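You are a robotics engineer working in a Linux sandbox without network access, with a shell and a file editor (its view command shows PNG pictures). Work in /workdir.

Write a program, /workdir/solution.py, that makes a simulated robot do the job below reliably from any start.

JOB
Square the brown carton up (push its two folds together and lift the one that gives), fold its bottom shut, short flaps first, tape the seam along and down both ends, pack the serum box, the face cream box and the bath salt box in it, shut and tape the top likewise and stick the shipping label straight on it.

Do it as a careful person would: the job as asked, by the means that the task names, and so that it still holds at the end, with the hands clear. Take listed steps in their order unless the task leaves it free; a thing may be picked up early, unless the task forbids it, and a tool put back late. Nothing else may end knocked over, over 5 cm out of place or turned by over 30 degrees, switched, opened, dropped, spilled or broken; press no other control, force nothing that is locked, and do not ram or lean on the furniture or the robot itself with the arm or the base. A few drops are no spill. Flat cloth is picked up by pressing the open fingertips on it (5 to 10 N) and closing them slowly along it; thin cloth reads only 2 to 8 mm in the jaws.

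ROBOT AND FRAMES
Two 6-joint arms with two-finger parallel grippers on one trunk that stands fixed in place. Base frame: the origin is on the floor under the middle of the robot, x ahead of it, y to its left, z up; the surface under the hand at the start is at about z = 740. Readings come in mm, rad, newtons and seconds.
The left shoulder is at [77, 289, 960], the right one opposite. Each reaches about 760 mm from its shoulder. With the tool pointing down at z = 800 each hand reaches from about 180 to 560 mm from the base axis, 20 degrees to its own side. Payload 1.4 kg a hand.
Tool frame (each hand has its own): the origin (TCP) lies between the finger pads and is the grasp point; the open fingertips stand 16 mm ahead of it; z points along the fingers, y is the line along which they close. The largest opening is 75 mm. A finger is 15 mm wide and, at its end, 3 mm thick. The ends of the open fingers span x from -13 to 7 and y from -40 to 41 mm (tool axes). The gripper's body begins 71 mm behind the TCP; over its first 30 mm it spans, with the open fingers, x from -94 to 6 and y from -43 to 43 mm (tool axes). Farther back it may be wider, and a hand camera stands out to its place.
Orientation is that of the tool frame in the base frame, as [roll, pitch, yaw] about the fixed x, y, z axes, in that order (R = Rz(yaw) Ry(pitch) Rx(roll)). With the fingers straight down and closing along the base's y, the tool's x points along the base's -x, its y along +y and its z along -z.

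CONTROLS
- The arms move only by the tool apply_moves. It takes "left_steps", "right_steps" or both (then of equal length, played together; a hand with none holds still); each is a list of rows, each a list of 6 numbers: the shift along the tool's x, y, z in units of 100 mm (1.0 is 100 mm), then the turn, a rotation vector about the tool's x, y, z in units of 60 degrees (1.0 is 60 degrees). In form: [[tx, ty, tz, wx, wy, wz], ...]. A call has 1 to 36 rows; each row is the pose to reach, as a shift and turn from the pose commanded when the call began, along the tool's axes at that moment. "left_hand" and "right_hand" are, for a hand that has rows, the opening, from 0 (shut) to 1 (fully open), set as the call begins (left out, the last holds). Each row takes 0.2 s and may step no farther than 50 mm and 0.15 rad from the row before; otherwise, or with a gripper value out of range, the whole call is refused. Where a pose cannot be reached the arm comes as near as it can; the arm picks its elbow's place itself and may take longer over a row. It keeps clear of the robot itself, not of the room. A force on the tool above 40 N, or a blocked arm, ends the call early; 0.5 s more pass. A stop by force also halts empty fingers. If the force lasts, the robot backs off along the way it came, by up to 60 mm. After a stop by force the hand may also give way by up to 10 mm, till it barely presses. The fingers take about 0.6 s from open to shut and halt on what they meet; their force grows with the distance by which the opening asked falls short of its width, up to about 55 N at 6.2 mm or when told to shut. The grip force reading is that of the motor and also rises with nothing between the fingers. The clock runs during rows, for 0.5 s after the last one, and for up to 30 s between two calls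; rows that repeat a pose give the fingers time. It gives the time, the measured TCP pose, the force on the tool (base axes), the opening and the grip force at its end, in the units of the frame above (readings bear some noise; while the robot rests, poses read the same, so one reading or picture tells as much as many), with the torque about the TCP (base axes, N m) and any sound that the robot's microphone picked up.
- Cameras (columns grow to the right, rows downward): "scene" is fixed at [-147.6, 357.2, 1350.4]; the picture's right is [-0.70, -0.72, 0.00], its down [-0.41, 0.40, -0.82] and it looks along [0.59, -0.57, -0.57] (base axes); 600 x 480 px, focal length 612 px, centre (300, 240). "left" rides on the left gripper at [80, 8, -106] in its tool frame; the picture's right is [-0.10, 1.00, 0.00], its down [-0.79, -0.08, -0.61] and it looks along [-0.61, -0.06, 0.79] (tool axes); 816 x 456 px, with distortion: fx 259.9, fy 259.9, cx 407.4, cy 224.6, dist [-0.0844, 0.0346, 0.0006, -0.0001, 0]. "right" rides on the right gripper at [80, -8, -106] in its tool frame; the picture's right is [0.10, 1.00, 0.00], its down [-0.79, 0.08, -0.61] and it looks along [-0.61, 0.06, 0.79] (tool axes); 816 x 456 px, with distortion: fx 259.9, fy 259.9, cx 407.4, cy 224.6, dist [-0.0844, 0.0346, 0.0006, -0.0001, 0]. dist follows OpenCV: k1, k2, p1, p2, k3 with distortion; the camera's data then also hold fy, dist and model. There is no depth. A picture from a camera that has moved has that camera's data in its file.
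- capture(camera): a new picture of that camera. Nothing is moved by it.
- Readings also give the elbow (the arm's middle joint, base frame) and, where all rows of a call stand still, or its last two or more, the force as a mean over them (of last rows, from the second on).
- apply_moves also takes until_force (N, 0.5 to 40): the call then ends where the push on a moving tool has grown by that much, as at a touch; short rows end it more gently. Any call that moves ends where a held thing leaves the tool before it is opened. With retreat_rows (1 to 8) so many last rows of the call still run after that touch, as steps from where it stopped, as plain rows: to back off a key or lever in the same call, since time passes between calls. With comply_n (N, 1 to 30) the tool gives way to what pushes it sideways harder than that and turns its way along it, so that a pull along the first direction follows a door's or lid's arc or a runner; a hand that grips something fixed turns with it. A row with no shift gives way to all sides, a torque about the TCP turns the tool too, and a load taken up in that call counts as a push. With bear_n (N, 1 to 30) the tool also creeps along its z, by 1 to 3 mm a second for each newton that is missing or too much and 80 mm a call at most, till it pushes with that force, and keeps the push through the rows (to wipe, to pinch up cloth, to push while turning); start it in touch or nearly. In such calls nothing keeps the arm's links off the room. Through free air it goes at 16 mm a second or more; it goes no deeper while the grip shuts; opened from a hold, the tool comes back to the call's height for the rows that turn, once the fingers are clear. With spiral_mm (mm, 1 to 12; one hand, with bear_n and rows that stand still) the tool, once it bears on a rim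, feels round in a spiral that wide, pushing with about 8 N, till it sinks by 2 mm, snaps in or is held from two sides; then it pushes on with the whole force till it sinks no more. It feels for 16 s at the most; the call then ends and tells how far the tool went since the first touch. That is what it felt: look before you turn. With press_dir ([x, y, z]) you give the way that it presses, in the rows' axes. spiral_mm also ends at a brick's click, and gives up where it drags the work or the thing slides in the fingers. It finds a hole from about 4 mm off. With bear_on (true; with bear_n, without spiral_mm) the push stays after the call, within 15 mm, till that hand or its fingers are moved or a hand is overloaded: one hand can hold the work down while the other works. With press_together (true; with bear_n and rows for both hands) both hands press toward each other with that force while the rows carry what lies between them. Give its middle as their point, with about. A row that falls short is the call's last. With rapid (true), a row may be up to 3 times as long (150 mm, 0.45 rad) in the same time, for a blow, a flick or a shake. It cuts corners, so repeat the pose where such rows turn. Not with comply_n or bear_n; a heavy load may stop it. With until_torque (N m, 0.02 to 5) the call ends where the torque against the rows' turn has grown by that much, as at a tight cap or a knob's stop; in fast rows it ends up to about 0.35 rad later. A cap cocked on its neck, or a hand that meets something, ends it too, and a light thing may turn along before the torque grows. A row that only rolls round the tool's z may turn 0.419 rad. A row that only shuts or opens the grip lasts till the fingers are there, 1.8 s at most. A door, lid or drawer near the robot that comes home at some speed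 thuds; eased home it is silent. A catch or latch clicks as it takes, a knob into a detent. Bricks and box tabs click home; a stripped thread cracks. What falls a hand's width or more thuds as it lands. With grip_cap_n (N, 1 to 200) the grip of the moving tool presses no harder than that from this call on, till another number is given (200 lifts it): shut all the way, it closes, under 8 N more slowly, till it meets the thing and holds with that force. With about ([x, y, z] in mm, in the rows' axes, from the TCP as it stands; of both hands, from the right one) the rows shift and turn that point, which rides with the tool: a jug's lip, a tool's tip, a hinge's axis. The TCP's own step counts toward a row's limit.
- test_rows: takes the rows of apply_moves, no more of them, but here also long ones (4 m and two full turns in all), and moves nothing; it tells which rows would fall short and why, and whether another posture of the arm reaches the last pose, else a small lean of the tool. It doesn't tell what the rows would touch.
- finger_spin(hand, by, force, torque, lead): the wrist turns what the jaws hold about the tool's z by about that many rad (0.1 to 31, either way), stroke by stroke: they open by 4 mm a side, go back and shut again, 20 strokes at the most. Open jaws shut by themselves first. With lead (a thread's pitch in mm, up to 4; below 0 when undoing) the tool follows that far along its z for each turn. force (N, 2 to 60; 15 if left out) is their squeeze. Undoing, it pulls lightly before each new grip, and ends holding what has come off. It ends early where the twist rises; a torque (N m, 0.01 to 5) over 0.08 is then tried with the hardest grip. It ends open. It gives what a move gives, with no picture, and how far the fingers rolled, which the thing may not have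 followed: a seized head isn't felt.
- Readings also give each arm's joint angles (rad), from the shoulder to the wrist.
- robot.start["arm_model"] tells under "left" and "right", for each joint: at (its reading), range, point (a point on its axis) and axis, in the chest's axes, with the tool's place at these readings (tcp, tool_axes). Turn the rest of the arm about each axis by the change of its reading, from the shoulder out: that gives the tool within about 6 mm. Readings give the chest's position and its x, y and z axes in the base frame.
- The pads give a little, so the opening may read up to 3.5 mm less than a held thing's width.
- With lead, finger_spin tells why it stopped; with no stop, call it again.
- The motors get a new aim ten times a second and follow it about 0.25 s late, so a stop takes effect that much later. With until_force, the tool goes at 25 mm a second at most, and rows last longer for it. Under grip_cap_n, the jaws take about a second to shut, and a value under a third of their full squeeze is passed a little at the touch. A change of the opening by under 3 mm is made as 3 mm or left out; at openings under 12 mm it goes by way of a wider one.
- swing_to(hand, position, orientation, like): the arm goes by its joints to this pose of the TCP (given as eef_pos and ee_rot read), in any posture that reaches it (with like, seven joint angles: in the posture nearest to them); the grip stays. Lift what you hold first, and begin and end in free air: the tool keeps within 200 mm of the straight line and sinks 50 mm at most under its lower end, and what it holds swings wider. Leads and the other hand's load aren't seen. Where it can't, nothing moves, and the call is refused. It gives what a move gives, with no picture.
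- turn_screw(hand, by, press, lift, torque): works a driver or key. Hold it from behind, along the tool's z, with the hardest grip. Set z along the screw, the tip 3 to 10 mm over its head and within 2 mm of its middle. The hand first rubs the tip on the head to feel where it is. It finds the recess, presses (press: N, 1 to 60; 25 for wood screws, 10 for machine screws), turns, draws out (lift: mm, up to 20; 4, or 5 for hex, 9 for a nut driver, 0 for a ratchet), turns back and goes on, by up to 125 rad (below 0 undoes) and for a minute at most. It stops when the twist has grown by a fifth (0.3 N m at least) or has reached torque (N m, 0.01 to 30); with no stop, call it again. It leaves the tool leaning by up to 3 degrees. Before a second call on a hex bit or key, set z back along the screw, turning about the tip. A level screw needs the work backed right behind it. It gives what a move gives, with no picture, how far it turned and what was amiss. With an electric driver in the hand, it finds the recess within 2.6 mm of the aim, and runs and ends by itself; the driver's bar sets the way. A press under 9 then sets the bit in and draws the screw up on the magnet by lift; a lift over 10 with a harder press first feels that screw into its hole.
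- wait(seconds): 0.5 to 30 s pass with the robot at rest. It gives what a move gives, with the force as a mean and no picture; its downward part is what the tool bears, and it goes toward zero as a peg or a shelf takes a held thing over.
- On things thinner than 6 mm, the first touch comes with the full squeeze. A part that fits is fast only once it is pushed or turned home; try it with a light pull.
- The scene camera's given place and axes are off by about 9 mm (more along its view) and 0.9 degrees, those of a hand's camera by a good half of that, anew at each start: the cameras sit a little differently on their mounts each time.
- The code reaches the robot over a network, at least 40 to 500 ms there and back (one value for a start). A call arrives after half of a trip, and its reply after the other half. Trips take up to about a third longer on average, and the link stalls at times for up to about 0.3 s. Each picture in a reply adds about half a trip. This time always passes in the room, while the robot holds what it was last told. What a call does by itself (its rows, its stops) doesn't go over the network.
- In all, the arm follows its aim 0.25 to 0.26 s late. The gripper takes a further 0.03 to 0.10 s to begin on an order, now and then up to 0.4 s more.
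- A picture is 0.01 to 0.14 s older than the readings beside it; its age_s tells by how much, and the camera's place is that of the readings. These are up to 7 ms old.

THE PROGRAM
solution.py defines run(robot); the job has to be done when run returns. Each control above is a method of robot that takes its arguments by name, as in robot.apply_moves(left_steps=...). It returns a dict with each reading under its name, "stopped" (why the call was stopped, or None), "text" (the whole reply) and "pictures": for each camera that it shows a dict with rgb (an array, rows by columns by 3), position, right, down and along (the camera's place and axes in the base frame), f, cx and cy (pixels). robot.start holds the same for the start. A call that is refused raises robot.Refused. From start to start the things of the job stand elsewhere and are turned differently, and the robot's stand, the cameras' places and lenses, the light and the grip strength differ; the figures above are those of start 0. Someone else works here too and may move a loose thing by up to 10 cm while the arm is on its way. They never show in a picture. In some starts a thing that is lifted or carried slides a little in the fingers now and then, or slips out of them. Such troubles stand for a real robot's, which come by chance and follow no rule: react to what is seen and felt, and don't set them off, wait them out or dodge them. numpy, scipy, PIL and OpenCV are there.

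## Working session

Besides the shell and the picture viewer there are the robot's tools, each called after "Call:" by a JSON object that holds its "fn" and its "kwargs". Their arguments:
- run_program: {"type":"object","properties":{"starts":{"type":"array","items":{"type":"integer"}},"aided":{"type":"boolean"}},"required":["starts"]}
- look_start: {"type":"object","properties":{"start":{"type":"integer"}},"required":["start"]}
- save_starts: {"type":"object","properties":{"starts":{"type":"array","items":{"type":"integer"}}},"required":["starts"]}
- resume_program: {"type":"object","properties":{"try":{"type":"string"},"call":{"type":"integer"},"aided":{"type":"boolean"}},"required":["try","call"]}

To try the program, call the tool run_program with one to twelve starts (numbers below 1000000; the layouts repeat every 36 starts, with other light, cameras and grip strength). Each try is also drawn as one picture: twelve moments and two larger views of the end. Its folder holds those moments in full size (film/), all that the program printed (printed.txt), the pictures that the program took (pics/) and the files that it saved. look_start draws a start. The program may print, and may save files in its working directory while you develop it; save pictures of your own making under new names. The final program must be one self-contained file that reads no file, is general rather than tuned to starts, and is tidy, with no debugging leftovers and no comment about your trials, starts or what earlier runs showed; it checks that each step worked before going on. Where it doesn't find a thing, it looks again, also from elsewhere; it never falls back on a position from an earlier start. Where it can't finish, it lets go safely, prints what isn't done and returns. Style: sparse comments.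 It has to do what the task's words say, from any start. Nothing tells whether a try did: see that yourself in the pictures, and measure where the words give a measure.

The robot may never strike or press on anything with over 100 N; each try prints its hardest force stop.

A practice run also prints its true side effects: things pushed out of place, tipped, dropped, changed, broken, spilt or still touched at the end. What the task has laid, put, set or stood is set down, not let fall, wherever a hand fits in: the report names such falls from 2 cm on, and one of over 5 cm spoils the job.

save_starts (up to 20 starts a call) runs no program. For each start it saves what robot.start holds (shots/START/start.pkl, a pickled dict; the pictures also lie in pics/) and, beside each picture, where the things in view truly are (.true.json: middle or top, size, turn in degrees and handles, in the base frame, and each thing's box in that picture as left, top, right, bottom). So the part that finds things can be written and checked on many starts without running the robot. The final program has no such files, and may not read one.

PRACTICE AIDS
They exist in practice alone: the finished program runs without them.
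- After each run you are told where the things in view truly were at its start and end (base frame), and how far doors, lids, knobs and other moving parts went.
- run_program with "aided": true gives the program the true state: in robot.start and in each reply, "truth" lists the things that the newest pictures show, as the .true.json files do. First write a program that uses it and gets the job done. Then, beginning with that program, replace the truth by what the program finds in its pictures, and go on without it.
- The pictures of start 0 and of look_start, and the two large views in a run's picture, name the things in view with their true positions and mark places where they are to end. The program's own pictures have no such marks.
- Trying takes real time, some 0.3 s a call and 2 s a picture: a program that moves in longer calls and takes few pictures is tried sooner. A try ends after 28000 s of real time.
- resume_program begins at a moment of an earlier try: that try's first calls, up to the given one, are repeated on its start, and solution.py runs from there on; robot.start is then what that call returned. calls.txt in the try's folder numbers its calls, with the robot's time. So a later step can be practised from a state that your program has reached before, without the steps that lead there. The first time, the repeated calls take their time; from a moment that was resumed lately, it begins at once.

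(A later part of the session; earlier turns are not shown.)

```bash
cd /workdir; cat lib/a_geom.py lib/b_motion.py
```

```text
import contextlib
import copy
import itertools

import cv2
import numpy as np
from scipy.optimize import least_squares
from scipy.spatial.transform import Rotation

HANDS = ("left", "right")
OTHER = {"left": "right", "right": "left"}
SIDE = {"left": 1.0, "right": -1.0}
X, Y, Z = np.eye(3)
TABLE = 740.0


# ---------------------------------------------------------------- geometry

def unit(v):
    v = np.asarray(v, float)
    return v / np.linalg.norm(v, axis=-1, keepdims=True)


def dot(a, b):
    return (a * b).sum(-1)


def rot(axis, deg):
    v = unit(axis) * np.radians(np.asarray(deg, float))[..., None]
    return Rotation.from_rotvec(v.reshape(-1, 3)).as_matrix().reshape(v.shape[:-1] + (3, 3))


def rotvec(R):
    return Rotation.from_matrix(R.reshape(-1, 3, 3)).as_rotvec().reshape(R.shape[:-1])


def pose(p=(0, 0, 0), R=np.eye(3)):
    p, R = np.asarray(p, float), np.asarray(R, float)
    T = np.zeros(np.broadcast_shapes(p.shape[:-1], R.shape[:-2]) + (4, 4))
    T[..., :3, :3], T[..., :3, 3], T[..., 3, 3] = R, p, 1.0
    return T


def inv(T):
    return np.linalg.inv(T)


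def put(T, pts):
    return np.asarray(pts, float) @ T[:3, :3].T + T[:3, 3]


def spun(R, v):
    return (R[..., :3, :3] @ np.asarray(v, float)[..., None])[..., 0]


def frame(z, x):
    """Axes with the given z, and x as near to the given one as can be."""
    z = unit(z)
    x = unit(x - z * dot(np.asarray(x, float), z)[..., None])
    z = np.broadcast_to(z, x.shape)
    return np.stack([x, np.cross(z, x), z], -1)


def heading(deg):
    a = np.radians(deg)
    return np.stack([np.cos(a), np.sin(a), 0.0 * a], -1)


def bearing(v):
    return float(np.degrees(np.arctan2(v[1], v[0])))


def wrap(deg, period=360.0):
    return (deg + period / 2) % period - period / 2


def grid_of(*axes):
    return np.array(list(itertools.product(*axes)), float)


def shifted(T, d):
    return pose(T[..., :3, 3] + d, T[..., :3, :3])


def blend(A, B, s):
    R = A[:3, :3] @ Rotation.from_rotvec(s * rotvec(A[:3, :3].T @ B[:3, :3])).as_matrix()
    return pose(A[:3, 3] + s * (B[:3, 3] - A[:3, 3]), R)


def apart(A, B):
    """Distance and angle between poses."""
    cos = ((A[..., :3, :3] * B[..., :3, :3]).sum((-1, -2)) - 1) / 2
    return np.linalg.norm(B[..., :3, 3] - A[..., :3, 3], axis=-1), np.arccos(np.clip(cos, -1, 1))


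def orientations(axis, upto, step=12, rolls=20):
    """Tool orientations whose fingers lie within upto degrees of axis."""
    F = frame(axis, np.array([-1.0, 0.013, -0.7]))
    zs = [F[:, 2]]
    for t in np.radians(np.arange(step, upto + 1, step)):
        a = np.linspace(0, 2 * np.pi, max(4, int(2 * np.pi * np.sin(t) / np.radians(step))), endpoint=False)
        zs += list(np.c_[np.sin(t) * np.cos(a), np.sin(t) * np.sin(a), np.full(len(a), np.cos(t))] @ F.T)
    return (frame(np.array(zs), F[:, 0] + 0.01)[:, None] @ rot(Z, np.arange(0, 360, rolls))).reshape(-1, 3, 3)


# ---------------------------------------------------------------- the arm

Q_LO = np.array([-2.583, -1.536, 0.035, -1.536, 0.035, -2.059])
Q_HI = np.array([3.019, 2.059, 3.054, 1.536, 3.107, 2.059])
UPPER, FORE, FORE_BEND = 264.0, float(np.hypot(245.0, 60.0)), float(np.arctan2(60.0, 245.0))
WRIST, HAND_LEN, HAND_OFF = 74.0, 166.3, 44.0
TIP = np.array([1.0, 0.0, 16.0])
TIP_CORNERS = np.array([[x, y, 16.0] for x in (7, -5) for y in (2, -2)])


def root(hand):
    return np.array([60.0, 300.0 * SIDE[hand], 960.0])


def nominal_mount(hand):
    return pose([79.5, 7.7 * SIDE[hand], -106.0], frame([-0.6092, -0.0597 * SIDE[hand], 0.7908], [-0.0975 * SIDE[hand], 0.9952, 0.0]))


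def links(hand, q):
    """Points on the six joint axes, the axes, and the tool's pose."""
    s = SIDE[hand]
    q1, q2, q3, q4, q5, q6 = (np.asarray(q)[..., i, None] for i in range(6))
    e = np.cos(q1) * X - s * np.sin(q1) * Y
    n = np.cos(q1) * Y + s * np.sin(q1) * X
    along = lambda a: np.sin(a) * e + np.cos(a) * Z
    shoulder = root(hand) + 20.0 * e
    elbow = shoulder + UPPER * along(q2)
    wrist = elbow + FORE * along(q2 + q3 - FORE_BEND)
    d = along(q2 + q3 + q4)
    centre = wrist + WRIST * d
    b = s * (q5 - np.pi / 2)
    z, y0 = np.cos(b) * d + np.sin(b) * n, np.cos(b) * n - np.sin(b) * d
    k = np.cross(n, d)
    x = np.cos(q6) * k - s * np.sin(q6) * y0
    T = pose(centre + HAND_LEN * z + HAND_OFF * x, np.stack([x, np.cross(z, x), z], -1))
    points = np.stack([root(hand) + 0 * e, shoulder, elbow, wrist, centre, centre], -2)
    return points, np.stack([-s * Z + 0 * e, n, n, n, -s * k, -s * z], -2), T


def fk(hand, q):
    return links(hand, q)[2]


def ik(hand, T):
    """Joint angles for a tool pose, and the reach to spare in units of 100 mm."""
    s = SIDE[hand]
    x, z = T[..., :3, 0], T[..., :3, 2]
    v = T[..., :3, 3] - HAND_LEN * z - HAND_OFF * x - root(hand)
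    yaw = np.arctan2(v[..., 1], v[..., 0])
    e, n = heading(np.degrees(yaw)), heading(np.degrees(yaw) + 90)
    b = np.arcsin(np.clip(dot(z, n), -1, 1))
    a4 = np.arctan2(dot(z, e), z[..., 2]) % (2 * np.pi)
    d = np.sin(a4)[..., None] * e + np.cos(a4)[..., None] * Z
    r, h = dot(v, e) - 20.0 - WRIST * np.sin(a4), v[..., 2] - WRIST * np.cos(a4)
    reach = np.hypot(r, h)
    bend = np.arccos(np.clip((reach ** 2 - UPPER ** 2 - FORE ** 2) / (2 * UPPER * FORE), -1, 1))
    q2 = np.arctan2(r, h) - np.arctan2(FORE * np.sin(bend), UPPER + FORE * np.cos(bend))
    q3 = bend + FORE_BEND
    y0 = np.cos(b)[..., None] * n - np.sin(b)[..., None] * d
    roll = np.arctan2(dot(x, y0), dot(x, np.cross(y0, z)))
    return np.stack([-s * yaw, q2, q3, a4 - q2 - q3, np.pi / 2 + s * b, -s * roll], -1), (UPPER + FORE - 4.0 - reach) / 100.0


def hand_balls(opening):
    """Spheres (x, y, z, radius) round the hand in its tool frame; the first four are the fingertips."""
    finger = [(7, 2, 16), (-5, 2, 16), (7, 6, -10), (-22, 6, -10), (8, 15, -32), (-42, 15, -28), (-66, 20, -39),
              (-92, 24, -45), (8, 25, -60), (-42, 25, -60), (-92, 24, -65)]
    balls = [(x, s * (opening / 2 + y), z, 0) for x, y, z in finger for s in (-1, 1)]
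    balls += [(x, y, -85, 15) for x in (-8, -44, -80) for y in (-32, 0, 32)]
    balls += [(-44, 0, -120, 36), (-44, 0, -166, 46), (85, 0, -122, 24), (50, 0, -125, 9), (20, 0, -125, 9)]
    return np.array(balls, float)


def box(p, R, half):
    return pose(p, R), np.asarray(half, float)


def box_gap(balls, T, half):
    d = np.abs((balls[..., :3] - T[:3, 3].astype(np.float32)) @ T[:3, :3].astype(np.float32)) - half.astype(np.float32)
    out = np.maximum(d, 0)
    return np.sqrt(np.einsum("...i,...i", out, out)) + np.minimum(np.maximum(np.maximum(d[..., 0], d[..., 1]), d[..., 2]), 0) - balls[..., 3]


def clearance(balls, boxes):
    gap = np.full(balls.shape[:-2], 200.0)
    for T, half in boxes:
        gap = np.minimum(gap, box_gap(balls, T, half).min(-1))
    return gap


def ball_gap(A, B):
    a, b = A[..., :3] - np.float32([400, 0, 900]), B[..., :3] - np.float32([400, 0, 900])
    d2 = dot(a, a)[..., :, None] + dot(b, b)[..., None, :] - 2 * a @ np.swapaxes(b, -1, -2)
    return (np.sqrt(np.maximum(d2, 0)) - A[..., :, None, 3] - B[..., None, :, 3]).min((-1, -2))


TRUNK = [box([0, 0, 700], np.eye(3), [135, 360, 200])] + [box([60, y, 950], np.eye(3), [60, 60, 60]) for y in (-300, 300)]
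TOP = [box([600, 0, TABLE - 50], np.eye(3), [450, 1200, 50])]
from a_geom import *
def trace(*a):  #D
    f = lambda w, i=0: w.arm.hand[0] + ':' + ','.join(f'{k[:4]}{m[i]:.1f}' for k, m in w.margins.items())  #D
    print('   ', *[f(x) if isinstance(x, Ways) else f(*x) if isinstance(x, tuple) and isinstance(x[0], Ways) else np.round(x, 1).tolist() if isinstance(x, (np.ndarray, float, np.floating)) else x for x in a], flush=True)  #D


# ---------------------------------------------------------------- moving

STIFFNESS = np.array([80.0, 80, 80, 10, 10, 10])
STICTION = np.array([.005, .012, .011, .010, .008, .007])
NO_FORCE = np.zeros(3)


class Failed(Exception):
    pass


class Stopped(Failed):
    pass


class Moved(Failed):
    pass


class Arm:
    """One arm: its calibration, what it was told, and what it holds."""

    def __init__(self, hand):
        self.hand = hand
        self.base, self.offset, self.mount = np.eye(4), np.zeros(6), nominal_mount(hand)
        self.q = self.read = self.command = self.aim = None
        self.opening = self.width = 75.0
        self.push, self.play = NO_FORCE, np.zeros(6)
        self.wood = np.zeros(3, np.float32)
        self.release()

    def hold(self, balls, weight=0.0, centre=NO_FORCE, lever=NO_FORCE):
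        self.held, self.weight, self.centre, self.lever = balls, weight, centre, lever

    def release(self):
        self.hold(np.zeros((0, 4)))

    def tool(self, q):
        return self.base @ fk(self.hand, q + self.offset)

    @property
    def at(self):
        return self.tool(self.q)

    @property
    def goal(self):
        return self.tool(self.aim)

    def solve(self, T):
        """Joint readings for a true tool pose, and their least distance to a limit."""
        q, spare = ik(self.hand, inv(self.base) @ T)
        q = q - self.offset
        return q, np.minimum(np.minimum(q - Q_LO, Q_HI - q).min(-1), 3 * spare)

    def balls(self, q, opening=None):
        """Spheres round the hand, what it holds and, last of all, five along the forearm."""
        points, _, T = links(self.hand, q + self.offset)
        B = np.r_[hand_balls(self.width if opening is None else opening), self.held]
        k = np.linspace(0, 1, 5)[:, None]
        P = np.concatenate([B[:, :3] @ np.swapaxes(T[..., :3, :3], -1, -2) + T[..., None, :3, 3],
                            points[..., 3:4, :] * (1 - k) + points[..., 2:3, :] * k], -2)
        radii = np.broadcast_to(np.r_[B[:, 3], 46, 38, 38, 45, 55][:, None], P.shape[:-1] + (1,))
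        return np.concatenate([put(self.base, P), radii], -1).astype(np.float32)

    def lag(self, q, force):
        """How far the soft joints give under a force of the tool and the weight that it carries."""
        points, axes, T = links(self.hand, q)
        torque = np.cross(axes, (put(T, self.lever) - points) / 1000) @ force
        return (torque + self.weight * np.cross(axes, (put(T, self.centre) - points) / 1000)[:, 2]) / STIFFNESS

    def order(self, q, force):
        self.play = np.clip(self.play + 1.5 * (q - self.aim), -STICTION, STICTION)
        self.aim, self.push = q, force
        return fk(self.hand, np.clip(q + self.play + self.lag(q, force), Q_LO + .01, Q_HI - .01))

    def exerted(self):
        """The force of the tool, by how far the joints trail their command."""
        idle = self.lag(self.q, NO_FORCE)
        J = np.array([self.lag(self.q, e) - idle for e in np.eye(3)]).T
        return np.linalg.lstsq(J, ik(self.hand, self.command)[0] - self.q - self.play - idle, rcond=None)[0]


class Ways:
    """Candidate tool paths (candidates x keys) of one arm, scored by their worst margin; 1 is ample."""

    def __init__(self, arm, T, opening=0.0, count=600):
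        q, room = arm.solve(T)
        keep = np.argsort(-room.min(1))[:max(int((room.min(1) > 0.08).sum()), 10)]
        self.arm, self.T, self.index, self.count = arm, T[keep], keep, count
        self.balls = arm.balls(q[keep], opening)
        self.margins = {"reach": room[keep].min(1) / 0.25, "trunk": clearance(self.balls[..., :-3, :], TRUNK).min(1) / 25}
        self.bonus = -0.12 * np.abs(q[keep, 0] - arm.aim).max(-1)

    def clear(self, name, boxes, mm, keys=slice(None), first=0):
        self.margins[name] = clearance(self.balls[:, keys, first:], boxes).min(1) / mm
        return self.prune()

    def slope(self, touched, keys, give=0.0):
        """The fingers have to stand off what their tips touch."""
        far = np.minimum(np.linalg.norm(hand_balls(0)[4:, :3] - TIP, axis=1), 70)
        gaps = [box_gap(self.balls[:, k, 4:4 + len(far)], *b) / far for k, b in zip(keys, touched)]
        self.margins["slope"] = (np.min(gaps, (0, 2)) + give) / 0.25
        return self.prune()

    def score(self):
        M = np.array(list(self.margins.values()))
        return np.minimum(M.min(0), 1.3) + 0.2 * np.minimum(M, 2).mean(0) + self.bonus

    def prune(self, count=None):
        keep = np.argsort(-self.score())[:count or self.count]
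        self.T, self.balls, self.index, self.bonus = self.T[keep], self.balls[keep], self.index[keep], self.bonus[keep]
        self.margins = {k: m[keep] for k, m in self.margins.items()}
        return self

    def margin(self, i=0):
        return np.min([m[i] for m in self.margins.values()], 0)

    def by_group(self, groups, size):
        """The best margin in each group of size candidates."""
        best = np.full(groups, -9.0)
        np.maximum.at(best, self.index // size, self.margin(slice(None)))
        return best

    def best(self):
        trace('way', self.arm.hand, self)  #D
        if self.margin() < 0:
            raise Failed("the hand cannot get there")
        return list(self.T[0])


def best_pair(a, b, keys=(-1,)):
    """The best two ways of the two arms that keep apart."""
    ia, ib = (np.unique(np.geomspace(1, len(w.T), 36).astype(int) - 1) for w in (a, b))
    A, B = (w.balls[i][:, [min(k, w.T.shape[1] - 1) for k in keys], ::2] for w, i in ((a, ia), (b, ib)))
    gap = np.array([ball_gap(one, B).min(1) for one in A])
    sa, sb = a.score()[ia][:, None], b.score()[ib][None]
    i, j = np.unravel_index(np.argmax(np.minimum(np.minimum(sa, sb), (gap - 15) / 22) + 0.3 * (sa + sb)), gap.shape)
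    trace('pair', round(float(gap[i, j])), (a, ia[i]), (b, ib[j]))  #D
    if min(a.margin(ia[i]), b.margin(ib[j]), gap[i, j]) < 0:
        raise Failed("the hands cannot get there")
    return a.T[ia[i]], b.T[ib[j]]


POINTING = orientations(-Z, 96)


def fingertip_paths(points, normals, turns=None, facing=0.15):
    """Poses of shut fingers whose tips touch a surface at the points, in all orientations that face it."""
    R = POINTING[:, None] if turns is None else (turns[:, None] @ POINTING[None, :, None]).reshape(-1, len(points), 3, 3)
    R = np.broadcast_to(R, (len(R), len(points), 3, 3))
    R = R[(dot(R[..., 2], normals) < -facing).all(1)]
    return touching(points, normals, R)


def touching(points, normals, R):
    tips = TIP_CORNERS @ np.swapaxes(R, -1, -2)
    middle = tips.mean(-2)
    sunk = dot(tips, normals[..., None, :]).min(-1) - dot(middle, normals)
    return pose(points - middle - sunk[..., None] * normals, R)


def resting_pose(hand):
    return pose([300, 380 * SIDE[hand], 980], frame([0.2, 0, -1], -X))


class Mover:
    def __init__(self, robot):
        self.robot, self.heard = robot, ""
        self.arms = {h: Arm(h) for h in HANDS}
        self.left, self.right = self.arms["left"], self.arms["right"]
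        self.rng = np.random.default_rng(0)
        self.note(robot.start)
        for arm in self.arms.values():
            arm.command, arm.aim = arm.read, arm.q

    def note(self, reply):
        for h, arm in self.arms.items():
            if h + "_eef_pos" in reply:
                arm.read = pose(reply[h + "_eef_pos"], Rotation.from_euler("xyz", reply[h + "_ee_rot"]).as_matrix())
                arm.q, arm.opening = np.delete(reply[h + "_joint angles"], 2), reply[h + "_opening"]
        return reply

    def call(self, name, **args):
        return self.note(getattr(self.robot, name)(**args))

    def play(self, paths, grips=None, hold=0, fast=False, **options):
        """Runs lists of (joint readings, force) as rows."""
        grips = grips or {}
        paths = {h: paths.get(h) or [(self.arms[h].aim, self.arms[h].push)] for h in {*paths, *grips}}
        count = max(map(len, paths.values())) + hold
        raw = {h: [self.arms[h].command] + [self.arms[h].order(*p[min(i, len(p) - 1)]) for i in range(count)]
               for h, p in paths.items()}
        limit = np.array([49.0, 0.148]) * (3 if fast else 1)
        rows = {h: [] for h in raw}
        for i in range(count):
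            parts = int(max(np.max(apart(p[i], p[i + 1]) / limit) for p in raw.values())) + 1
            for h, p in raw.items():
                rows[h] += [blend(p[i], p[i + 1], (j + 1) / parts) for j in range(parts)]
        if fast:
            options["rapid"] = True
        for first in range(0, len(next(iter(rows.values()))), 36):
            args = dict(options)
            for h, p in rows.items():
                arm, part = self.arms[h], p[first:first + 36]
                D = inv(arm.command) @ np.array(part)
                args[h + "_steps"] = np.c_[D[:, :3, 3] / 100, rotvec(D[:, :3, :3]) / (np.pi / 3)].tolist()
                arm.command = part[-1]
                if h in grips and not first:
                    args[h + "_hand"], arm.width = grips[h] / 75.0, grips[h]
            reply = self.call("apply_moves", **args)
            self.heard += "".join(line for line in reply["text"].splitlines() if line.startswith("heard"))
            if reply["stopped"] or "out of reach" in reply["text"]:
                for h in rows:
                    self.settle(self.arms[h])
                raise Stopped(reply["stopped"] or "a pose is out of reach")

    def settle(self, arm):
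        """After a call that was cut short, sets the arm's command to where it stands."""
        arm.command, arm.aim, arm.push, arm.play = arm.read, arm.q, NO_FORCE, np.zeros(6)
        try:
            self.call("swing_to", hand=arm.hand, position=arm.read[:3, 3].tolist(), like=np.insert(arm.q, 2, 0.0).tolist(),
                      orientation=Rotation.from_matrix(arm.read[:3, :3]).as_euler("xyz").tolist())
        except self.robot.Refused:
            pass

    def go(self, mm=35.0, rad=0.12, rows=1, grips=None, hold=0, options=None, **goals):
        """Straight moves, in step for both hands, through lists of poses or of (pose, force)."""
        legs = {}
        for h, G in goals.items():
            G = [g if isinstance(g, tuple) else (g, NO_FORCE) for g in (G if isinstance(G, list) else [G])]
            legs[h] = [(self.arms[h].goal, self.arms[h].push)] + G
        paths = {h: [] for h in legs}
        for i in range(max(map(len, legs.values()), default=1) - 1):
            moving = {h: L[i:i + 2] for h, L in legs.items() if i + 1 < len(L)}
            n = max([rows] + [int(np.ceil(np.max(apart(a[0], b[0]) / np.array([mm, rad])))) for a, b in moving.values()])
            for h, ((A, f), (B, g)) in moving.items():
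                for s in np.arange(1, n + 1) / n:
                    paths[h].append((self.arms[h].solve(blend(A, B, s))[0], f + (g - f) * s))
        self.play(paths, grips, hold, **(options or {}))

    def curve(self, arm, goal, boxes, other, opening, margin=25.0):
        """A joint-space curve to goal that keeps off the boxes and the other arm, and how badly it fails to."""
        s = np.linspace(0, 1, 25)[:, None]
        line, bows = arm.aim + s * (goal - arm.aim), np.c_[3 * s * (1 - s) ** 2, 3 * s * s * (1 - s)]

        def gaps(Q):
            B = arm.balls(Q, opening)
            gap = np.minimum(clearance(B, boxes), clearance(B[..., :-3, :], TRUNK))
            return B, gap if other is None else np.minimum(gap, ball_gap(B, other) - 35)

        ends, end_gaps = gaps(line[[0, -1]])

        def cost(bend):
            Q = np.clip(line + bows @ bend, np.minimum(Q_LO + .05, line), np.maximum(Q_HI - .05, line))
            Q[..., 2] = np.maximum(Q[..., 2], np.minimum(0.55, line[:, 2]))
            B, gap = gaps(Q)
            away = [np.linalg.norm(B[..., ::6, :3] - e[::6, :3], axis=-1).min(-1) for e in ends]
            need = np.minimum(margin, np.minimum(end_gaps[0] + 0.15 * away[0], end_gaps[1] + 0.15 * away[1]) - 2)
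            T = fk(arm.hand, Q)
            mm, rad = apart(T[..., 1:, :, :], T[..., :-1, :, :])
            short = np.maximum(need - gap, 0)
            return np.maximum(mm / 45, rad / 0.14).sum(-1) + short.sum(-1) + 2 * short.max(-1), short.max(-1), Q

        best = [c[0] for c in cost(np.zeros((1, 2, 6)))]
        for attempt in range(4):
            if best[1] < 4 + 2 * attempt:
                break
            mean, spread = np.zeros((2, 6)), np.full((2, 6), 0.3 + 0.15 * attempt)
            for _ in range(7):
                bend = mean + spread * self.rng.standard_normal((40, 2, 6))
                bend[0] = mean
                total, short, Q = cost(bend)
                elite = np.argsort(total)[:6]
                mean, spread = bend[elite].mean(0), 0.5 * spread + 0.4 * bend[elite].std(0)
                if total[elite[0]] < best[0]:
                    best = [total[elite[0]], short[elite[0]], Q[elite[0]]]
        return best[2], best[1]

    def travel(self, boxes, grips=None, speed=1.0, **goals):
        """Free moves round the obstacles, of both hands at once where they can pass each other."""
        grips = grips or {}
        wide = {h: max(arm.width, grips.get(h, 0)) for h, arm in self.arms.items()}
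        goal = {h: self.arms[h].solve(T)[0] for h, T in goals.items()}
        shape = lambda h, q: self.arms[h].balls(q, wide[h])
        if len(goal) == 2:
            plan = {h: self.curve(self.arms[h], goal[h], boxes, None, wide[h]) for h in HANDS}
            gap = ball_gap(*(shape(h, plan[h][0]) for h in HANDS))
            if gap.min() < min(58, gap[0] - 2, gap[-1] - 2):
                first = max(HANDS, key=lambda h: ball_gap(shape(h, plan[h][0]), shape(OTHER[h], self.arms[OTHER[h]].aim)).min())
                for h in (first, OTHER[first]):
                    self.travel(boxes, {k: v for k, v in grips.items() if k == h}, speed, **{h: goals[h]})
                return
        else:
            plan = {h: self.curve(self.arms[h], goal[h], boxes, shape(OTHER[h], self.arms[OTHER[h]].aim), wide[h]) for h in goal}
        if max(short for _, short in plan.values()) > 18:
            raise Failed("no free way for the arm")
        steps = [apart(T[1:], T[:-1]) for T in (fk(h, Q) for h, (Q, _) in plan.items())]
        time = np.r_[0, np.cumsum(np.max([np.maximum(mm / 45, rad / 0.135) for mm, rad in steps], 0) / speed + 1e-6)]
        when = np.linspace(0, time[-1], int(time[-1]) + 2)[1:]
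        paths = {h: [(q, NO_FORCE) for q in np.array([np.interp(when, time, c) for c in Q.T]).T] for h, (Q, _) in plan.items()}
        self.play(paths, grips, fast=speed > 1)
```

```bash
cd /workdir; cat lib/b2_cam.py lib/b3_find.py
```

```text
from b_motion import *


# ---------------------------------------------------------------- the hand cameras

def nudge(x):
    return pose(x[:3], Rotation.from_rotvec(x[3:6]).as_matrix())


def pick_pixels(image, uv):
    flat = uv.reshape(len(uv), -1, 2).astype(np.float32)
    return cv2.remap(image, flat, None, cv2.INTER_LINEAR).reshape(uv.shape[:-1] + image.shape[2:])


class View:
    """A hand camera's picture, with the arms as they stood."""

    def __init__(self, picture, arm, other):
        self.rgb, self.arm, self.q, self.opening = picture["rgb"], arm, arm.q, arm.opening
        self.log = (2048 * cv2.GaussianBlur(np.log(self.rgb + np.float32(8)), (0, 0), 0.8)).astype(np.int16)
        self.K = np.array([[picture["f"], 0, picture["cx"]], [0, picture.get("fy", picture["f"]), picture["cy"]], [0, 0, 1.0]])
        self.dist = np.array(picture.get("dist", np.zeros(5)), float)
        self.blockers, self.outlines = other.balls(other.q), False
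        self.place(arm.at @ arm.mount)

    def place(self, T):
        """Sets the camera's pose and masks both hands."""
        self.T, self.eye = T, T[:3, 3]
        mask = np.zeros(self.rgb.shape[:2], np.uint8)
        B = hand_balls(self.opening)[:, :3]
        body = np.array([[x, y, z] for x in (-60, 8) for y in (-38, 38) for z in (-75, -105)])
        for part in (B[0:22:2], B[1:22:2], body):
            cv2.fillConvexPoly(mask, cv2.convexHull(self.pixels(put(inv(self.arm.mount), part)).astype(np.int32)), 1)
        mask |= cv2.dilate(mask, np.ones((91, 91))) & (self.rgb[..., 0] < 92)
        for *centre, radius in self.blockers:
            ray = put(inv(T), centre)
            if ray[2] > max(radius + 15, 0.4 * np.linalg.norm(ray)):
                rim = ray + (radius + 10) * heading(np.arange(0, 360, 45)) @ frame(ray, Y + 0.01).T
                cv2.fillConvexPoly(mask, self.pixels(rim).astype(np.int32), 1)
        mask[[0, -1]] = mask[:, [0, -1]] = 1
        self.free = 1 - cv2.dilate(mask, np.ones((9, 9)))

    def pixels(self, local):
        n = np.clip(local[..., :2] / np.maximum(local[..., 2:], 1e-3), -3, 3)
        r2 = dot(n, n)[..., None]
        k1, k2, p1, p2, _ = self.dist
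        n = n * (1 + k1 * r2 + k2 * r2 * r2 + 2 * (n @ [p2, p1])[..., None]) + r2 * [p2, p1]
        return n * self.K.diagonal()[:2] + self.K[:2, 2]

    def project(self, P):
        return self.pixels((P - self.eye) @ self.T[:3, :3])

    def local_rays(self, uv):
        n = cv2.undistortPointsIter(np.asarray(uv, float).reshape(-1, 1, 2), self.K, self.dist, None, None, (3, 20, 1e-6))
        return unit(np.c_[n.reshape(-1, 2), np.ones(len(n))])

    def filtered(self, kind):
        """The view without dark print ("plain"), or with colour alone ("tint"), which shows only outlines."""
        view = copy.copy(self)
        if kind == "plain":
            view.log = cv2.morphologyEx(self.log, cv2.MORPH_CLOSE, cv2.getStructuringElement(cv2.MORPH_ELLIPSE, (9, 9)))
        if kind == "tint":
            view.log, view.outlines = cv2.transform(self.log, 1.5 * np.eye(3) - 0.5), True
        return view

    def colours(self, uv):
        return pick_pixels(self.log, uv) / np.float32(2048)

    def shows(self, P, solids=(), own=()):
        """Which points lie in the picture and behind neither a hand nor a solid."""
        seen = (pick_pixels(self.free, self.project(P)) > 0) & ((P - self.eye) @ self.T[:3, 2] > 20)
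        for i, (T, half) in enumerate([*own, *solids]):
            eye, way = put(inv(T), self.eye), (P - self.eye) @ T[:3, :3] + 1e-9
            ends = np.sort([(-half - eye) / way, (half - eye) / way], 0)
            first, last = ends[0].max(-1), ends[1].min(-1)
            behind = (first > 1 - 6 / np.linalg.norm(way, axis=-1)) & (i >= len(own) or not self.outlines)
            seen &= (first > last) | (last < 0) | behind
        return seen

    def edges_near(self, P, D, reach):
        """For pieces P +- D of a model's edges: the likeliest edge pixel within reach mm, its normal and strength."""
        uv, along = self.project(P), (self.project(P + D) - self.project(P - D)) / 2
        normal = unit(along[:, ::-1] * [-1, 1] + 1e-9)
        across = np.maximum(reach * self.K[0, 0] / np.linalg.norm(P - self.eye, axis=1), 2.5)[:, None] * np.linspace(-1, 1, 25)
        grid = uv[:, None, None] + across[..., None, None] * normal[:, None, None] + np.linspace(-0.8, 0.8, 5)[:, None] * along[:, None, None]
        step = np.linalg.norm((self.colours(grid + normal[:, None, None]) - self.colours(grid - normal[:, None, None])).mean(2), axis=-1)
        before, here, after = step[:, :-2], step[:, 1:-1], step[:, 2:]
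        worth = (here >= before) * (here > after) * here / (here + 0.12)
        k, rows = np.argmax(worth * np.exp(-0.7 * np.linspace(-1, 1, 23) ** 2), 1), np.arange(len(P))
        peak = np.clip(0.5 * (before - after) / np.minimum(before + after - 2 * here, -1e-6), -1, 1)[rows, k]
        return uv + ((k - 11 + peak) * across[:, 13])[:, None] * normal, normal, worth[rows, k]

    def from_above(self, xs, ys, z, solids=()):
        """The picture on a level plane, as (red, blue, brightness) against the table's colour, and where it is valid."""
        P = np.stack(np.broadcast_arrays(xs[:, None], ys[None], z), -1).astype(np.float32)
        steep = self.eye[2] - z > 0.4 * np.linalg.norm(P - self.eye, axis=-1)
        colour = (self.colours(self.project(P)) - self.arm.wood) @ np.array([[1, 0, 0], [-1, -1, 1], [0, 1, 0]], np.float32)
        return colour, self.shows(P, solids) & steep


def features(view):
    grey = cv2.cvtColor(view.rgb, cv2.COLOR_RGB2GRAY)
    points, codes = cv2.SIFT_create(1500, contrastThreshold=0.01, edgeThreshold=12).detectAndCompute(grey, view.free)
    return view.local_rays([k.pt for k in points]), np.sqrt(codes / codes.sum(1, keepdims=True))


def skewness(a, b, t):
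    """By what angle rays a and b, from eyes t apart, miss each other, and its weight."""
    at, bt = np.cross(a, t), np.cross(b, t)
    weight = 1 / np.sqrt(dot(at, at) + dot(bt, bt) + 100.0)
    return dot(a, bt) * weight, weight


def meeting(a, b, t):
    """How far along the rays a and b they come nearest."""
    c = dot(a, b)
    return np.stack([dot(a, t) - c * dot(b, t), c * dot(a, t) - dot(b, t)]) / np.maximum(1 - c * c, 1e-6)


class Calibration:
    """Joint offsets, arm bases and camera mounts, from features that the views share."""

    SPREAD = np.r_[[0.035] * 6, 8, 8, 8, 0.01, 0.01, 1e-4, 7, 7, 7, 0.01, 0.01, 0.01]
    SLACK = np.r_[[0.7] * 3, [0.0015] * 3]

    def __init__(self, views):
        self.views, self.features = views, [features(v) for v in views]
        self.x = np.zeros(36 + 6 * len(views))
        self.spread = np.r_[self.SPREAD, self.SPREAD, np.tile(self.SLACK, len(views))]

    def arm_model(self, hand, x):
        x, at = x[18 * HANDS.index(hand):][:18], pose(root(hand))
        return at @ nudge(x[6:12]) @ inv(at), x[:6], nominal_mount(hand) @ nudge(x[12:])

    def poses(self, x):
        model = {h: self.arm_model(h, x) for h in HANDS}
        T = np.array([model[v.arm.hand][0] @ fk(v.arm.hand, v.q + model[v.arm.hand][1]) @ model[v.arm.hand][2] for v in self.views])
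        slack = x[36:].reshape(-1, 6)
        return pose(T[:, :3, 3] + slack[:, :3], Rotation.from_rotvec(slack[:, 3:]).as_matrix() @ T[:, :3, :3])

    def match(self, gate, ratio):
        T, found = self.poses(self.x), []
        for i, j in itertools.combinations(range(len(T)), 2):
            (a, A), (b, B) = self.features[i], self.features[j]
            like = A @ B.T
            k = like.argmax(1)
            rows = np.arange(len(k))
            mutual, best = like.argmax(0)[k] == rows, like[rows, k]
            like[rows, k] = 0
            a, b = a, b[k]
            wa, wb, t = a @ T[i, :3, :3].T, b @ T[j, :3, :3].T, T[j, :3, 3] - T[i, :3, 3]
            far = meeting(wa, wb, t)
            keep = mutual & (1 - best < ratio ** 2 * (1 - like.max(1))) & (np.abs(skewness(wa, wb, t)[0]) < gate)
            keep &= ((far > 60) & (far < 2500)).all(0) | (dot(wa, wb) > np.cos(gate))
            found.append(np.c_[np.tile([i, j], (keep.sum(), 1)), a[keep], b[keep]])
        found = np.concatenate(found)
        self.i, self.j, self.a, self.b = found[:, 0].astype(int), found[:, 1].astype(int), found[:, 2:5], found[:, 5:]

    def rays(self, T):
        return spun(T[self.i], self.a), spun(T[self.j], self.b), T[self.j, :3, 3] - T[self.i, :3, 3]

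    def step(self, scale):
        T, n = self.poses(self.x), len(self.views)
        a, b, t = self.rays(T)
        self.miss, weight = skewness(a, b, t)
        shift = np.cross(a, b)
        J = np.zeros((len(a), n, 6))
        rows = np.arange(len(a))
        J[rows, self.i] = np.c_[-shift, np.cross(a, np.cross(b, t))] * weight[:, None]
        J[rows, self.j] = np.c_[shift, np.cross(b, np.cross(t, a))] * weight[:, None]
        trust = 1 / (1 + (self.miss / scale) ** 2) / max(scale, 0.004)
        J = J.reshape(len(a), -1) * trust[:, None]
        moved = np.array([self.poses(self.x + 1e-5 * e) for e in np.eye(len(self.x))[:36]])
        D = np.concatenate([moved[..., :3, 3] - T[:, :3, 3], rotvec(moved[..., :3, :3] @ np.swapaxes(T[:, :3, :3], 1, 2))], -1)
        D = np.r_[D.reshape(36, -1) / 1e-5, np.eye(6 * n)]
        self.x -= np.linalg.solve(D @ (J.T @ J) @ D.T + np.diag(self.spread ** -2), D @ (J.T @ (self.miss * trust)) + self.x / self.spread ** 2)

    def solve(self):
        self.match(0.2, 0.75)
        for scale in np.geomspace(0.06, 0.003, 16):
            self.step(scale)
        self.match(0.012, 0.85)
        for scale in (0.005, 0.004, 0.003, 0.003, 0.002, 0.002):
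            self.step(scale)

    def apply(self, level=np.eye(4)):
        """Hands the result, moved by level, to the arms and views. Gives the points that were seen well."""
        T = level @ self.poses(self.x)
        for view, camera in zip(self.views, T):
            base, view.arm.offset, view.arm.mount = self.arm_model(view.arm.hand, self.x)
            view.arm.base = level @ base
            view.place(camera)
        a, b, t = self.rays(T)
        far = meeting(a, b, t)
        good = (np.abs(self.miss) < 0.003) & (far.min(0) > 60) & (far.max(0) < 3000 * np.linalg.norm(np.cross(a, b), axis=1))
        return (T[self.i, :3, 3] + far[0][:, None] * a)[good]
from b2_cam import *


# ---------------------------------------------------------------- finding things

TINTS = dict(teal=(-0.72, 0.2), pink=(0.16, 0.33), yellow=(-0.04, -0.47), white=(-0.15, 0.22), red=(0.69, 0.2))


def placed(p, z=TABLE):
    p = np.asarray(p, float)
    return pose(p[..., :3] * [1, 1, 0] + z * Z, rot(Z, p[..., 2]))


def loop(points):
    return np.stack([points, np.roll(points, 1, 0)], 1)


def rectangle(x0, x1, y0, y1, z):
    return loop(np.array([[x0, y0, z], [x1, y0, z], [x1, y1, z], [x0, y1, z]], float))


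def circle(x, y, z, radius):
    return loop([x, y, z] + radius / 0.987 * heading(np.arange(0, 360, 22.5)))


def block(x0, x1, y0, y1, z0, z1):
    """The edges and the solid of a cuboid."""
    top, foot = rectangle(x0, x1, y0, y1, z1), rectangle(x0, x1, y0, y1, z0)
    low, high = np.array([x0, y0, z0]), np.array([x1, y1, z1])
    return np.r_[top, np.stack([top[:, 0], foot[:, 0]], 1), foot], box((low + high) / 2, np.eye(3), (high - low) / 2 - 0.5)


def patch(tint, weight, xs, ys, z):
    return [(tint, weight / len(xs) / len(ys), x, y, z) for x in xs for y in ys]


def carried(T, edges, solids):
    return put(T, edges), [(T @ S, half) for S, half in solids]


class Shape:
    """A rigid thing on the table: its edges, its solids and its coloured patches. Its state is (x, y, yaw)."""

    spread = np.array([30.0, 30, 20])

    def __init__(self, edges, solids=(), patches=(), period=360, look=None):
        self.edges, self.solids, self.patches, self.period, self.look = np.array(edges, float), solids, patches, period, look

    def model(self, p):
        return carried(placed(p), self.edges, self.solids)


def pieces(edges, counts=None):
    """Edges cut into pieces: their middles, their half vectors, and how many each edge gave."""
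    way = edges[:, 1] - edges[:, 0]
    counts = np.ceil(np.linalg.norm(way, axis=1) / 22).astype(int) if counts is None else counts
    edge = np.repeat(np.arange(len(edges)), counts)
    at = (np.arange(len(edge)) - (np.cumsum(counts) - counts)[edge] + 0.5) / counts[edge]
    return edges[edge, 0] + at[:, None] * way[edge], (way / counts[:, None] / 2)[edge], counts


def fit(views, model, p, spread, solids=(), reaches=(12, 8, 5, 3.5)):
    """Moves a model's edges onto those in the pictures. Gives its state, the share that was found, and their number."""
    start = p = np.array(p, float)
    counts = pieces(model(p)[0])[2]
    for reach in reaches:
        edges, own = model(p)
        P, D, _ = pieces(edges, counts)
        moved = np.array([pieces(model(p + 0.01 * e)[0], counts)[0] for e in np.diag(spread)])
        rows = []
        for v in views:
            seen = v.shows(P, solids, own)
            if seen.any():
                at, normal, worth = v.edges_near(P[seen], D[seen], reach)
                mm = np.linalg.norm(P[seen] - v.eye, axis=1) / v.K[0, 0]
                miss = dot(v.project(P[seen]) - at, normal) * mm
                slope = (dot(v.project(moved[:, seen]) - at, normal) * mm - miss) / 0.01
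                rows.append(np.c_[miss, worth, np.hypot(0.7 * mm, 1.0), slope.T])
        if not rows:
            return start, 0.0, 0
        rows = np.concatenate(rows)
        (miss, worth, noise), J, step = rows[:, :3].T, rows[:, 3:], np.zeros(len(p))
        for _ in range(5):
            weight = worth / noise ** 2 / (1 + ((miss + J @ step) / (0.3 * reach)) ** 2) ** 2
            step = -np.linalg.solve(J.T * weight @ J + np.eye(len(p)), J.T @ (weight * miss) + (p - start) / spread)
        p = p + step * spread
    found = np.minimum(worth / 0.4, 1) * np.exp(-0.5 * ((miss + J @ step) / noise) ** 2)
    return p, found.mean(), len(found)


def top_view(views, xs, ys, z, tints=()):
    """Means over the views, on a level plane: each tint's likelihood, and the edges as (cos, sin) of twice their angle."""
    total, count = 0.0, 0.0
    for v in views:
        colour, valid = v.from_above(xs, ys, z)
        gx, gy = np.gradient(colour, axis=(0, 1))
        strength = np.sqrt(dot(gx, gx) + dot(gy, gy))
        layers = [k / (strength + 1e-3) / (strength + 0.04) for k in (dot(gx, gx) - dot(gy, gy), 2 * dot(gx, gy))]
        for tint in tints:
            off = np.maximum(colour[..., 2] + 0.8, 0) / 2 if tint == "dark" else np.linalg.norm(colour[..., :2] - np.float32(TINTS[tint]), axis=-1)
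            layers.append(np.exp(-0.5 * (off / 0.13) ** 2))
        total, count = total + np.array(layers) * valid, count + valid
    return [cv2.GaussianBlur(k.astype(np.float32), (0, 0), 1.5) for k in total / (count + 0.3)]


def search(views, shape, p, span, turn, best=3):
    """The likeliest states of a shape within span mm (in x and y) and turn degrees of p."""
    edges, solids = shape.model(p)
    P, D, _ = pieces(put(inv(placed(p)), edges))
    level = np.abs(unit(D)[:, 2]) < 0.1
    if isinstance(shape, Shape):
        level &= P[:, 2] > P[:, 2].max() - 12
    else:
        level &= np.any([v.shows(put(placed(p), P), solids) for v in views], 0)
    P, normal = P[level], np.arctan2(D[level, 0], -D[level, 1])
    tints = sorted({t[0] for t in shape.patches})
    spots = np.r_[P, np.reshape([t[2:] for t in shape.patches], (-1, 3))]
    heights = spots[:, 2].max() - 10 * np.round((spots[:, 2].max() - spots[:, 2]) / 10 - 0.25)
    res, size = 2.5, np.linalg.norm(spots[:, :2], axis=1).max(initial=0)
    border, (nx, ny) = int(size / res) + 2, (np.broadcast_to(span, 2) / res).astype(int)
    xs, ys = (p[i] + res * np.arange(-n - border, n + border + 1) for i, n in enumerate((nx, ny)))
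    maps = {z: top_view(views, xs, ys, TABLE + z, tints) for z in set(heights)}
    turn = min(turn, shape.period / 2)
    yaws = p[2] + np.linspace(-turn, turn, 2 * int(np.radians(turn) * size / 7) + 3)
    score = np.zeros((len(yaws), 2 * nx + 1, 2 * ny + 1), np.float16)
    for k, yaw in enumerate(yaws):
        cells = np.round(spots @ rot(Z, yaw).T / res).astype(int) + border
        terms = [[(0, np.cos(a) / len(P)), (1, np.sin(a) / len(P))] for a in 2 * (normal + np.radians(yaw))]
        terms += [[(2 + tints.index(t[0]), t[1])] for t in shape.patches]
        score[k] = sum(np.float32(weight) * maps[z][layer][i:i + 2 * nx + 1, j:j + 2 * ny + 1]
                       for (i, j, _), z, term in zip(cells, heights, terms) for layer, weight in term)
    found = []
    for _ in range(best):
        k, i, j = np.unravel_index(score.argmax(), score.shape)
        found.append((np.r_[xs[i + border], ys[j + border], yaws[k], p[3:]], float(score[k, i, j])))
        score[np.abs(wrap(yaws - yaws[k], shape.period)) < 12, max(i - 5, 0):i + 6, max(j - 5, 0):j + 7] = -1
    return found


SIZES = {"serum box": np.array([110.0, 38, 38]), "bath salt box": np.array([85.0, 50, 32]), "face cream box": np.array([56.0, 56, 41])}


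def box_shape(name, tint):
    a, b, h = SIZES[name] * [0.5, 0.5, 1]
    edges, solid = block(-a, a, -b, b, 0, h)
    patches = patch(tint, 1, np.linspace(6 - a, a - 6, 6), np.linspace(6 - b, b - 6, 4), h)
    patches += patch(tint, -0.5, [-a - 22, a + 22], [-b, 0, b], h) + patch(tint, -0.5, [-a, 0, a], [-b - 22, b + 22], h)
    return Shape(edges, [solid], patches, 90 if a == b else 180, "tint")


def flat_shape():
    edges = [[[260, -50, 12], [260, 50, 12]], [[-110, -50, 5], [-110, 50, 5]]]
    for s in (-1, 1):
        edges += [[[44, 126 * s, 12], [256, 126 * s, 12]], [[-106, 122 * s, 5], [36, 122 * s, 11]], [[43, 55 * s, 12], [43, 124 * s, 12]],
                  [[37, 55 * s, 11], [37, 120 * s, 11]], [[257, 55 * s, 12], [257, 124 * s, 12]], [[-107, 55 * s, 5], [-107, 120 * s, 5]]]
    return Shape(edges)


def gun_shape():
    edges, solid = block(-152, -32.5, -28.5, -6, 12.5, 45.5)
    patches = patch("red", 0.6, [18, 37, 56], [-11, 8, 27], 52) + patch("red", 0.6, range(-145, -35, 15), [-25, -9], 29)
    return Shape(np.r_[circle(37.3, 7.8, 52, 37), circle(37.3, 7.8, 52, 54), edges], [solid],
                 patches + patch("red", -0.5, range(-145, -35, 15), [-45, 11], 29), 360, "tint")


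def label_shape(z=75, dark=0.3):
    """Its x points from the free end into the dark feeder."""
    patches = patch("white", 1 - dark, range(-50, 51, 20), [-33, -11, 11, 33], z) + patch("dark", dark, range(-15, 16, 15), [-48, 48], z)
    return Shape(rectangle(-57, 57, -38, 38, z), [], patches, 180, "plain")


SHAPES = {"flat carton": flat_shape(), "gun": gun_shape(), "label": label_shape(), "serum box": box_shape("serum box", "teal"),
          "bath salt box": box_shape("bath salt box", "yellow"), "face cream box": box_shape("face cream box", "pink")}

SURVEY = np.radians([[-18, 8, 90, 77, 88, -18], [48, -7, 147, 45, 145, -54], [15, 44, 69, 69, 125, -108], [19, 2, 125, 33, 59, -100],
                     [-53, 3, 141, 49, 27, 103], [5, 43, 74, 64, 55, 109], [27, -7, 155, -26, 88, 99], [3, 14, 80, 64, 91, 3],
                     [28, 17, 79, 73, 96, 28]])
OUTLINES = {"flat carton": ([75, 0, 6], [185, 126, 6]), "gun": ([0, 0, 28], [155, 65, 28]), "label": ([14, 0, 38], [74, 60, 38]),
            **{name: (size * Z / 2, size / 2) for name, size in SIZES.items()}}


def outline(name, p):
    middle, half = OUTLINES[name]
    return placed(p) @ pose(middle), np.array(half, float)


def find(views, name, near, span, turn, solids=()):
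    """A thing's state, and how well the pictures bear it out."""
    shape = SHAPES[name]
    plain = [v.filtered(shape.look) for v in views]
    p, score = search(views if shape.look == "tint" else plain, shape, np.array(near, float), span, turn, 1)[0]
    p, share, count = max((fit(plain, shape.model, p + d * Z, shape.spread, solids, (10, 7, 5, 3.5)) for d in (0, -4, 4)), key=lambda f: f[1])
    if name == "label":
        p[2] = wrap(p[2], 180)
    return p, share, count, score


def balance(views):
    """Takes each camera's colour of the table."""
    xs, ys = np.arange(300, 700, 10.0), np.arange(-500, 200, 10.0)
    for arm in {v.arm for v in views}:
        seen = [colour[valid] for colour, valid in (v.from_above(xs, ys, TABLE) for v in views if v.arm is arm)]
        red, blue, green = np.median([np.median(c, 0) for c in seen if len(c) > 100], 0)
        arm.wood = arm.wood + np.float32([red + green, green, blue + green])


def levelling(views, places):
    """The move of the whole calibration that puts the things on a level table at its height."""
    tilt = lambda x: pose([450, -150, TABLE + x[0]], rot(X, x[1]) @ rot(Y, x[2])) @ pose([-450, 150, -TABLE])

    def model(x):
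        edges, solids = zip(*(SHAPES[name].model(p) for name, p in zip(places, x[3:].reshape(-1, 3))))
        return carried(tilt(x), np.concatenate(edges), itertools.chain(*solids))

    x = fit(views, model, np.r_[0, 0, 0, np.ravel(list(places.values()))], np.r_[8, 0.6, 0.6, [10] * 3 * len(places)], (), (10, 7, 5, 3.5, 3.5))[0]
    return inv(tilt(x))


def front_edge(views):
    """The x of the table's edge toward the robot."""
    xs, ys = np.arange(120, 380, 2.0), np.arange(-600, 300, 2.0)
    across = top_view(views, xs, ys, TABLE)[0]
    slopes = np.linspace(-0.06, 0.06, 25)
    score = np.array([pick_pixels(across, np.stack(np.broadcast_arrays(np.arange(len(ys)), np.arange(len(xs))[:, None] + k * ys / 2), -1)).mean(1) for k in slopes])
    return xs[score.max(0).argmax()]


def clutter(views, cloud, known, edge):
    """Boxes round whatever else stands on the table."""
    res = 5.0
    xs, ys = np.arange(edge + 20, 1000, res), np.arange(-750, 600, res)
    tiles = [v.from_above(xs, ys, TABLE + 10, [(T, half * [1.1, 1.1, 2.2]) for T, half in known]) for v in views]
    odd = sum(valid * (np.linalg.norm(c[..., :2], axis=-1) > 0.13) for c, valid in tiles) / (sum(valid for _, valid in tiles) + 1) > 0.55
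    cells = np.stack(np.broadcast_arrays(xs[:, None], ys[None], TABLE + 5, 25.0), -1)[..., None, :]
    odd = cv2.morphologyEx((odd & (clearance(cells, known) > 0)).astype(np.uint8), cv2.MORPH_OPEN, np.ones((3, 3)))
    count, labels = cv2.connectedComponents(cv2.morphologyEx(odd, cv2.MORPH_CLOSE, np.ones((5, 5))))
    boxes = []
    for k in range(1, count):
        if (labels == k).sum() * res ** 2 > 9000:
            (x, y), size, yaw = cv2.minAreaRect(cells[labels == k][:, 0, :2].astype(np.float32))
            T, half = box([x, y, TABLE], rot(Z, yaw), np.r_[np.array(size) / 2 + 5, 400])
            heights = cloud[box_gap(np.c_[cloud, 0 * cloud[:, 0]], T, half) < 0, 2] - TABLE
            half[2] = max(90, 1.3 * np.percentile(heights, 90) if len(heights) > 20 else 0)
            boxes.append((T, half))
    return boxes
```

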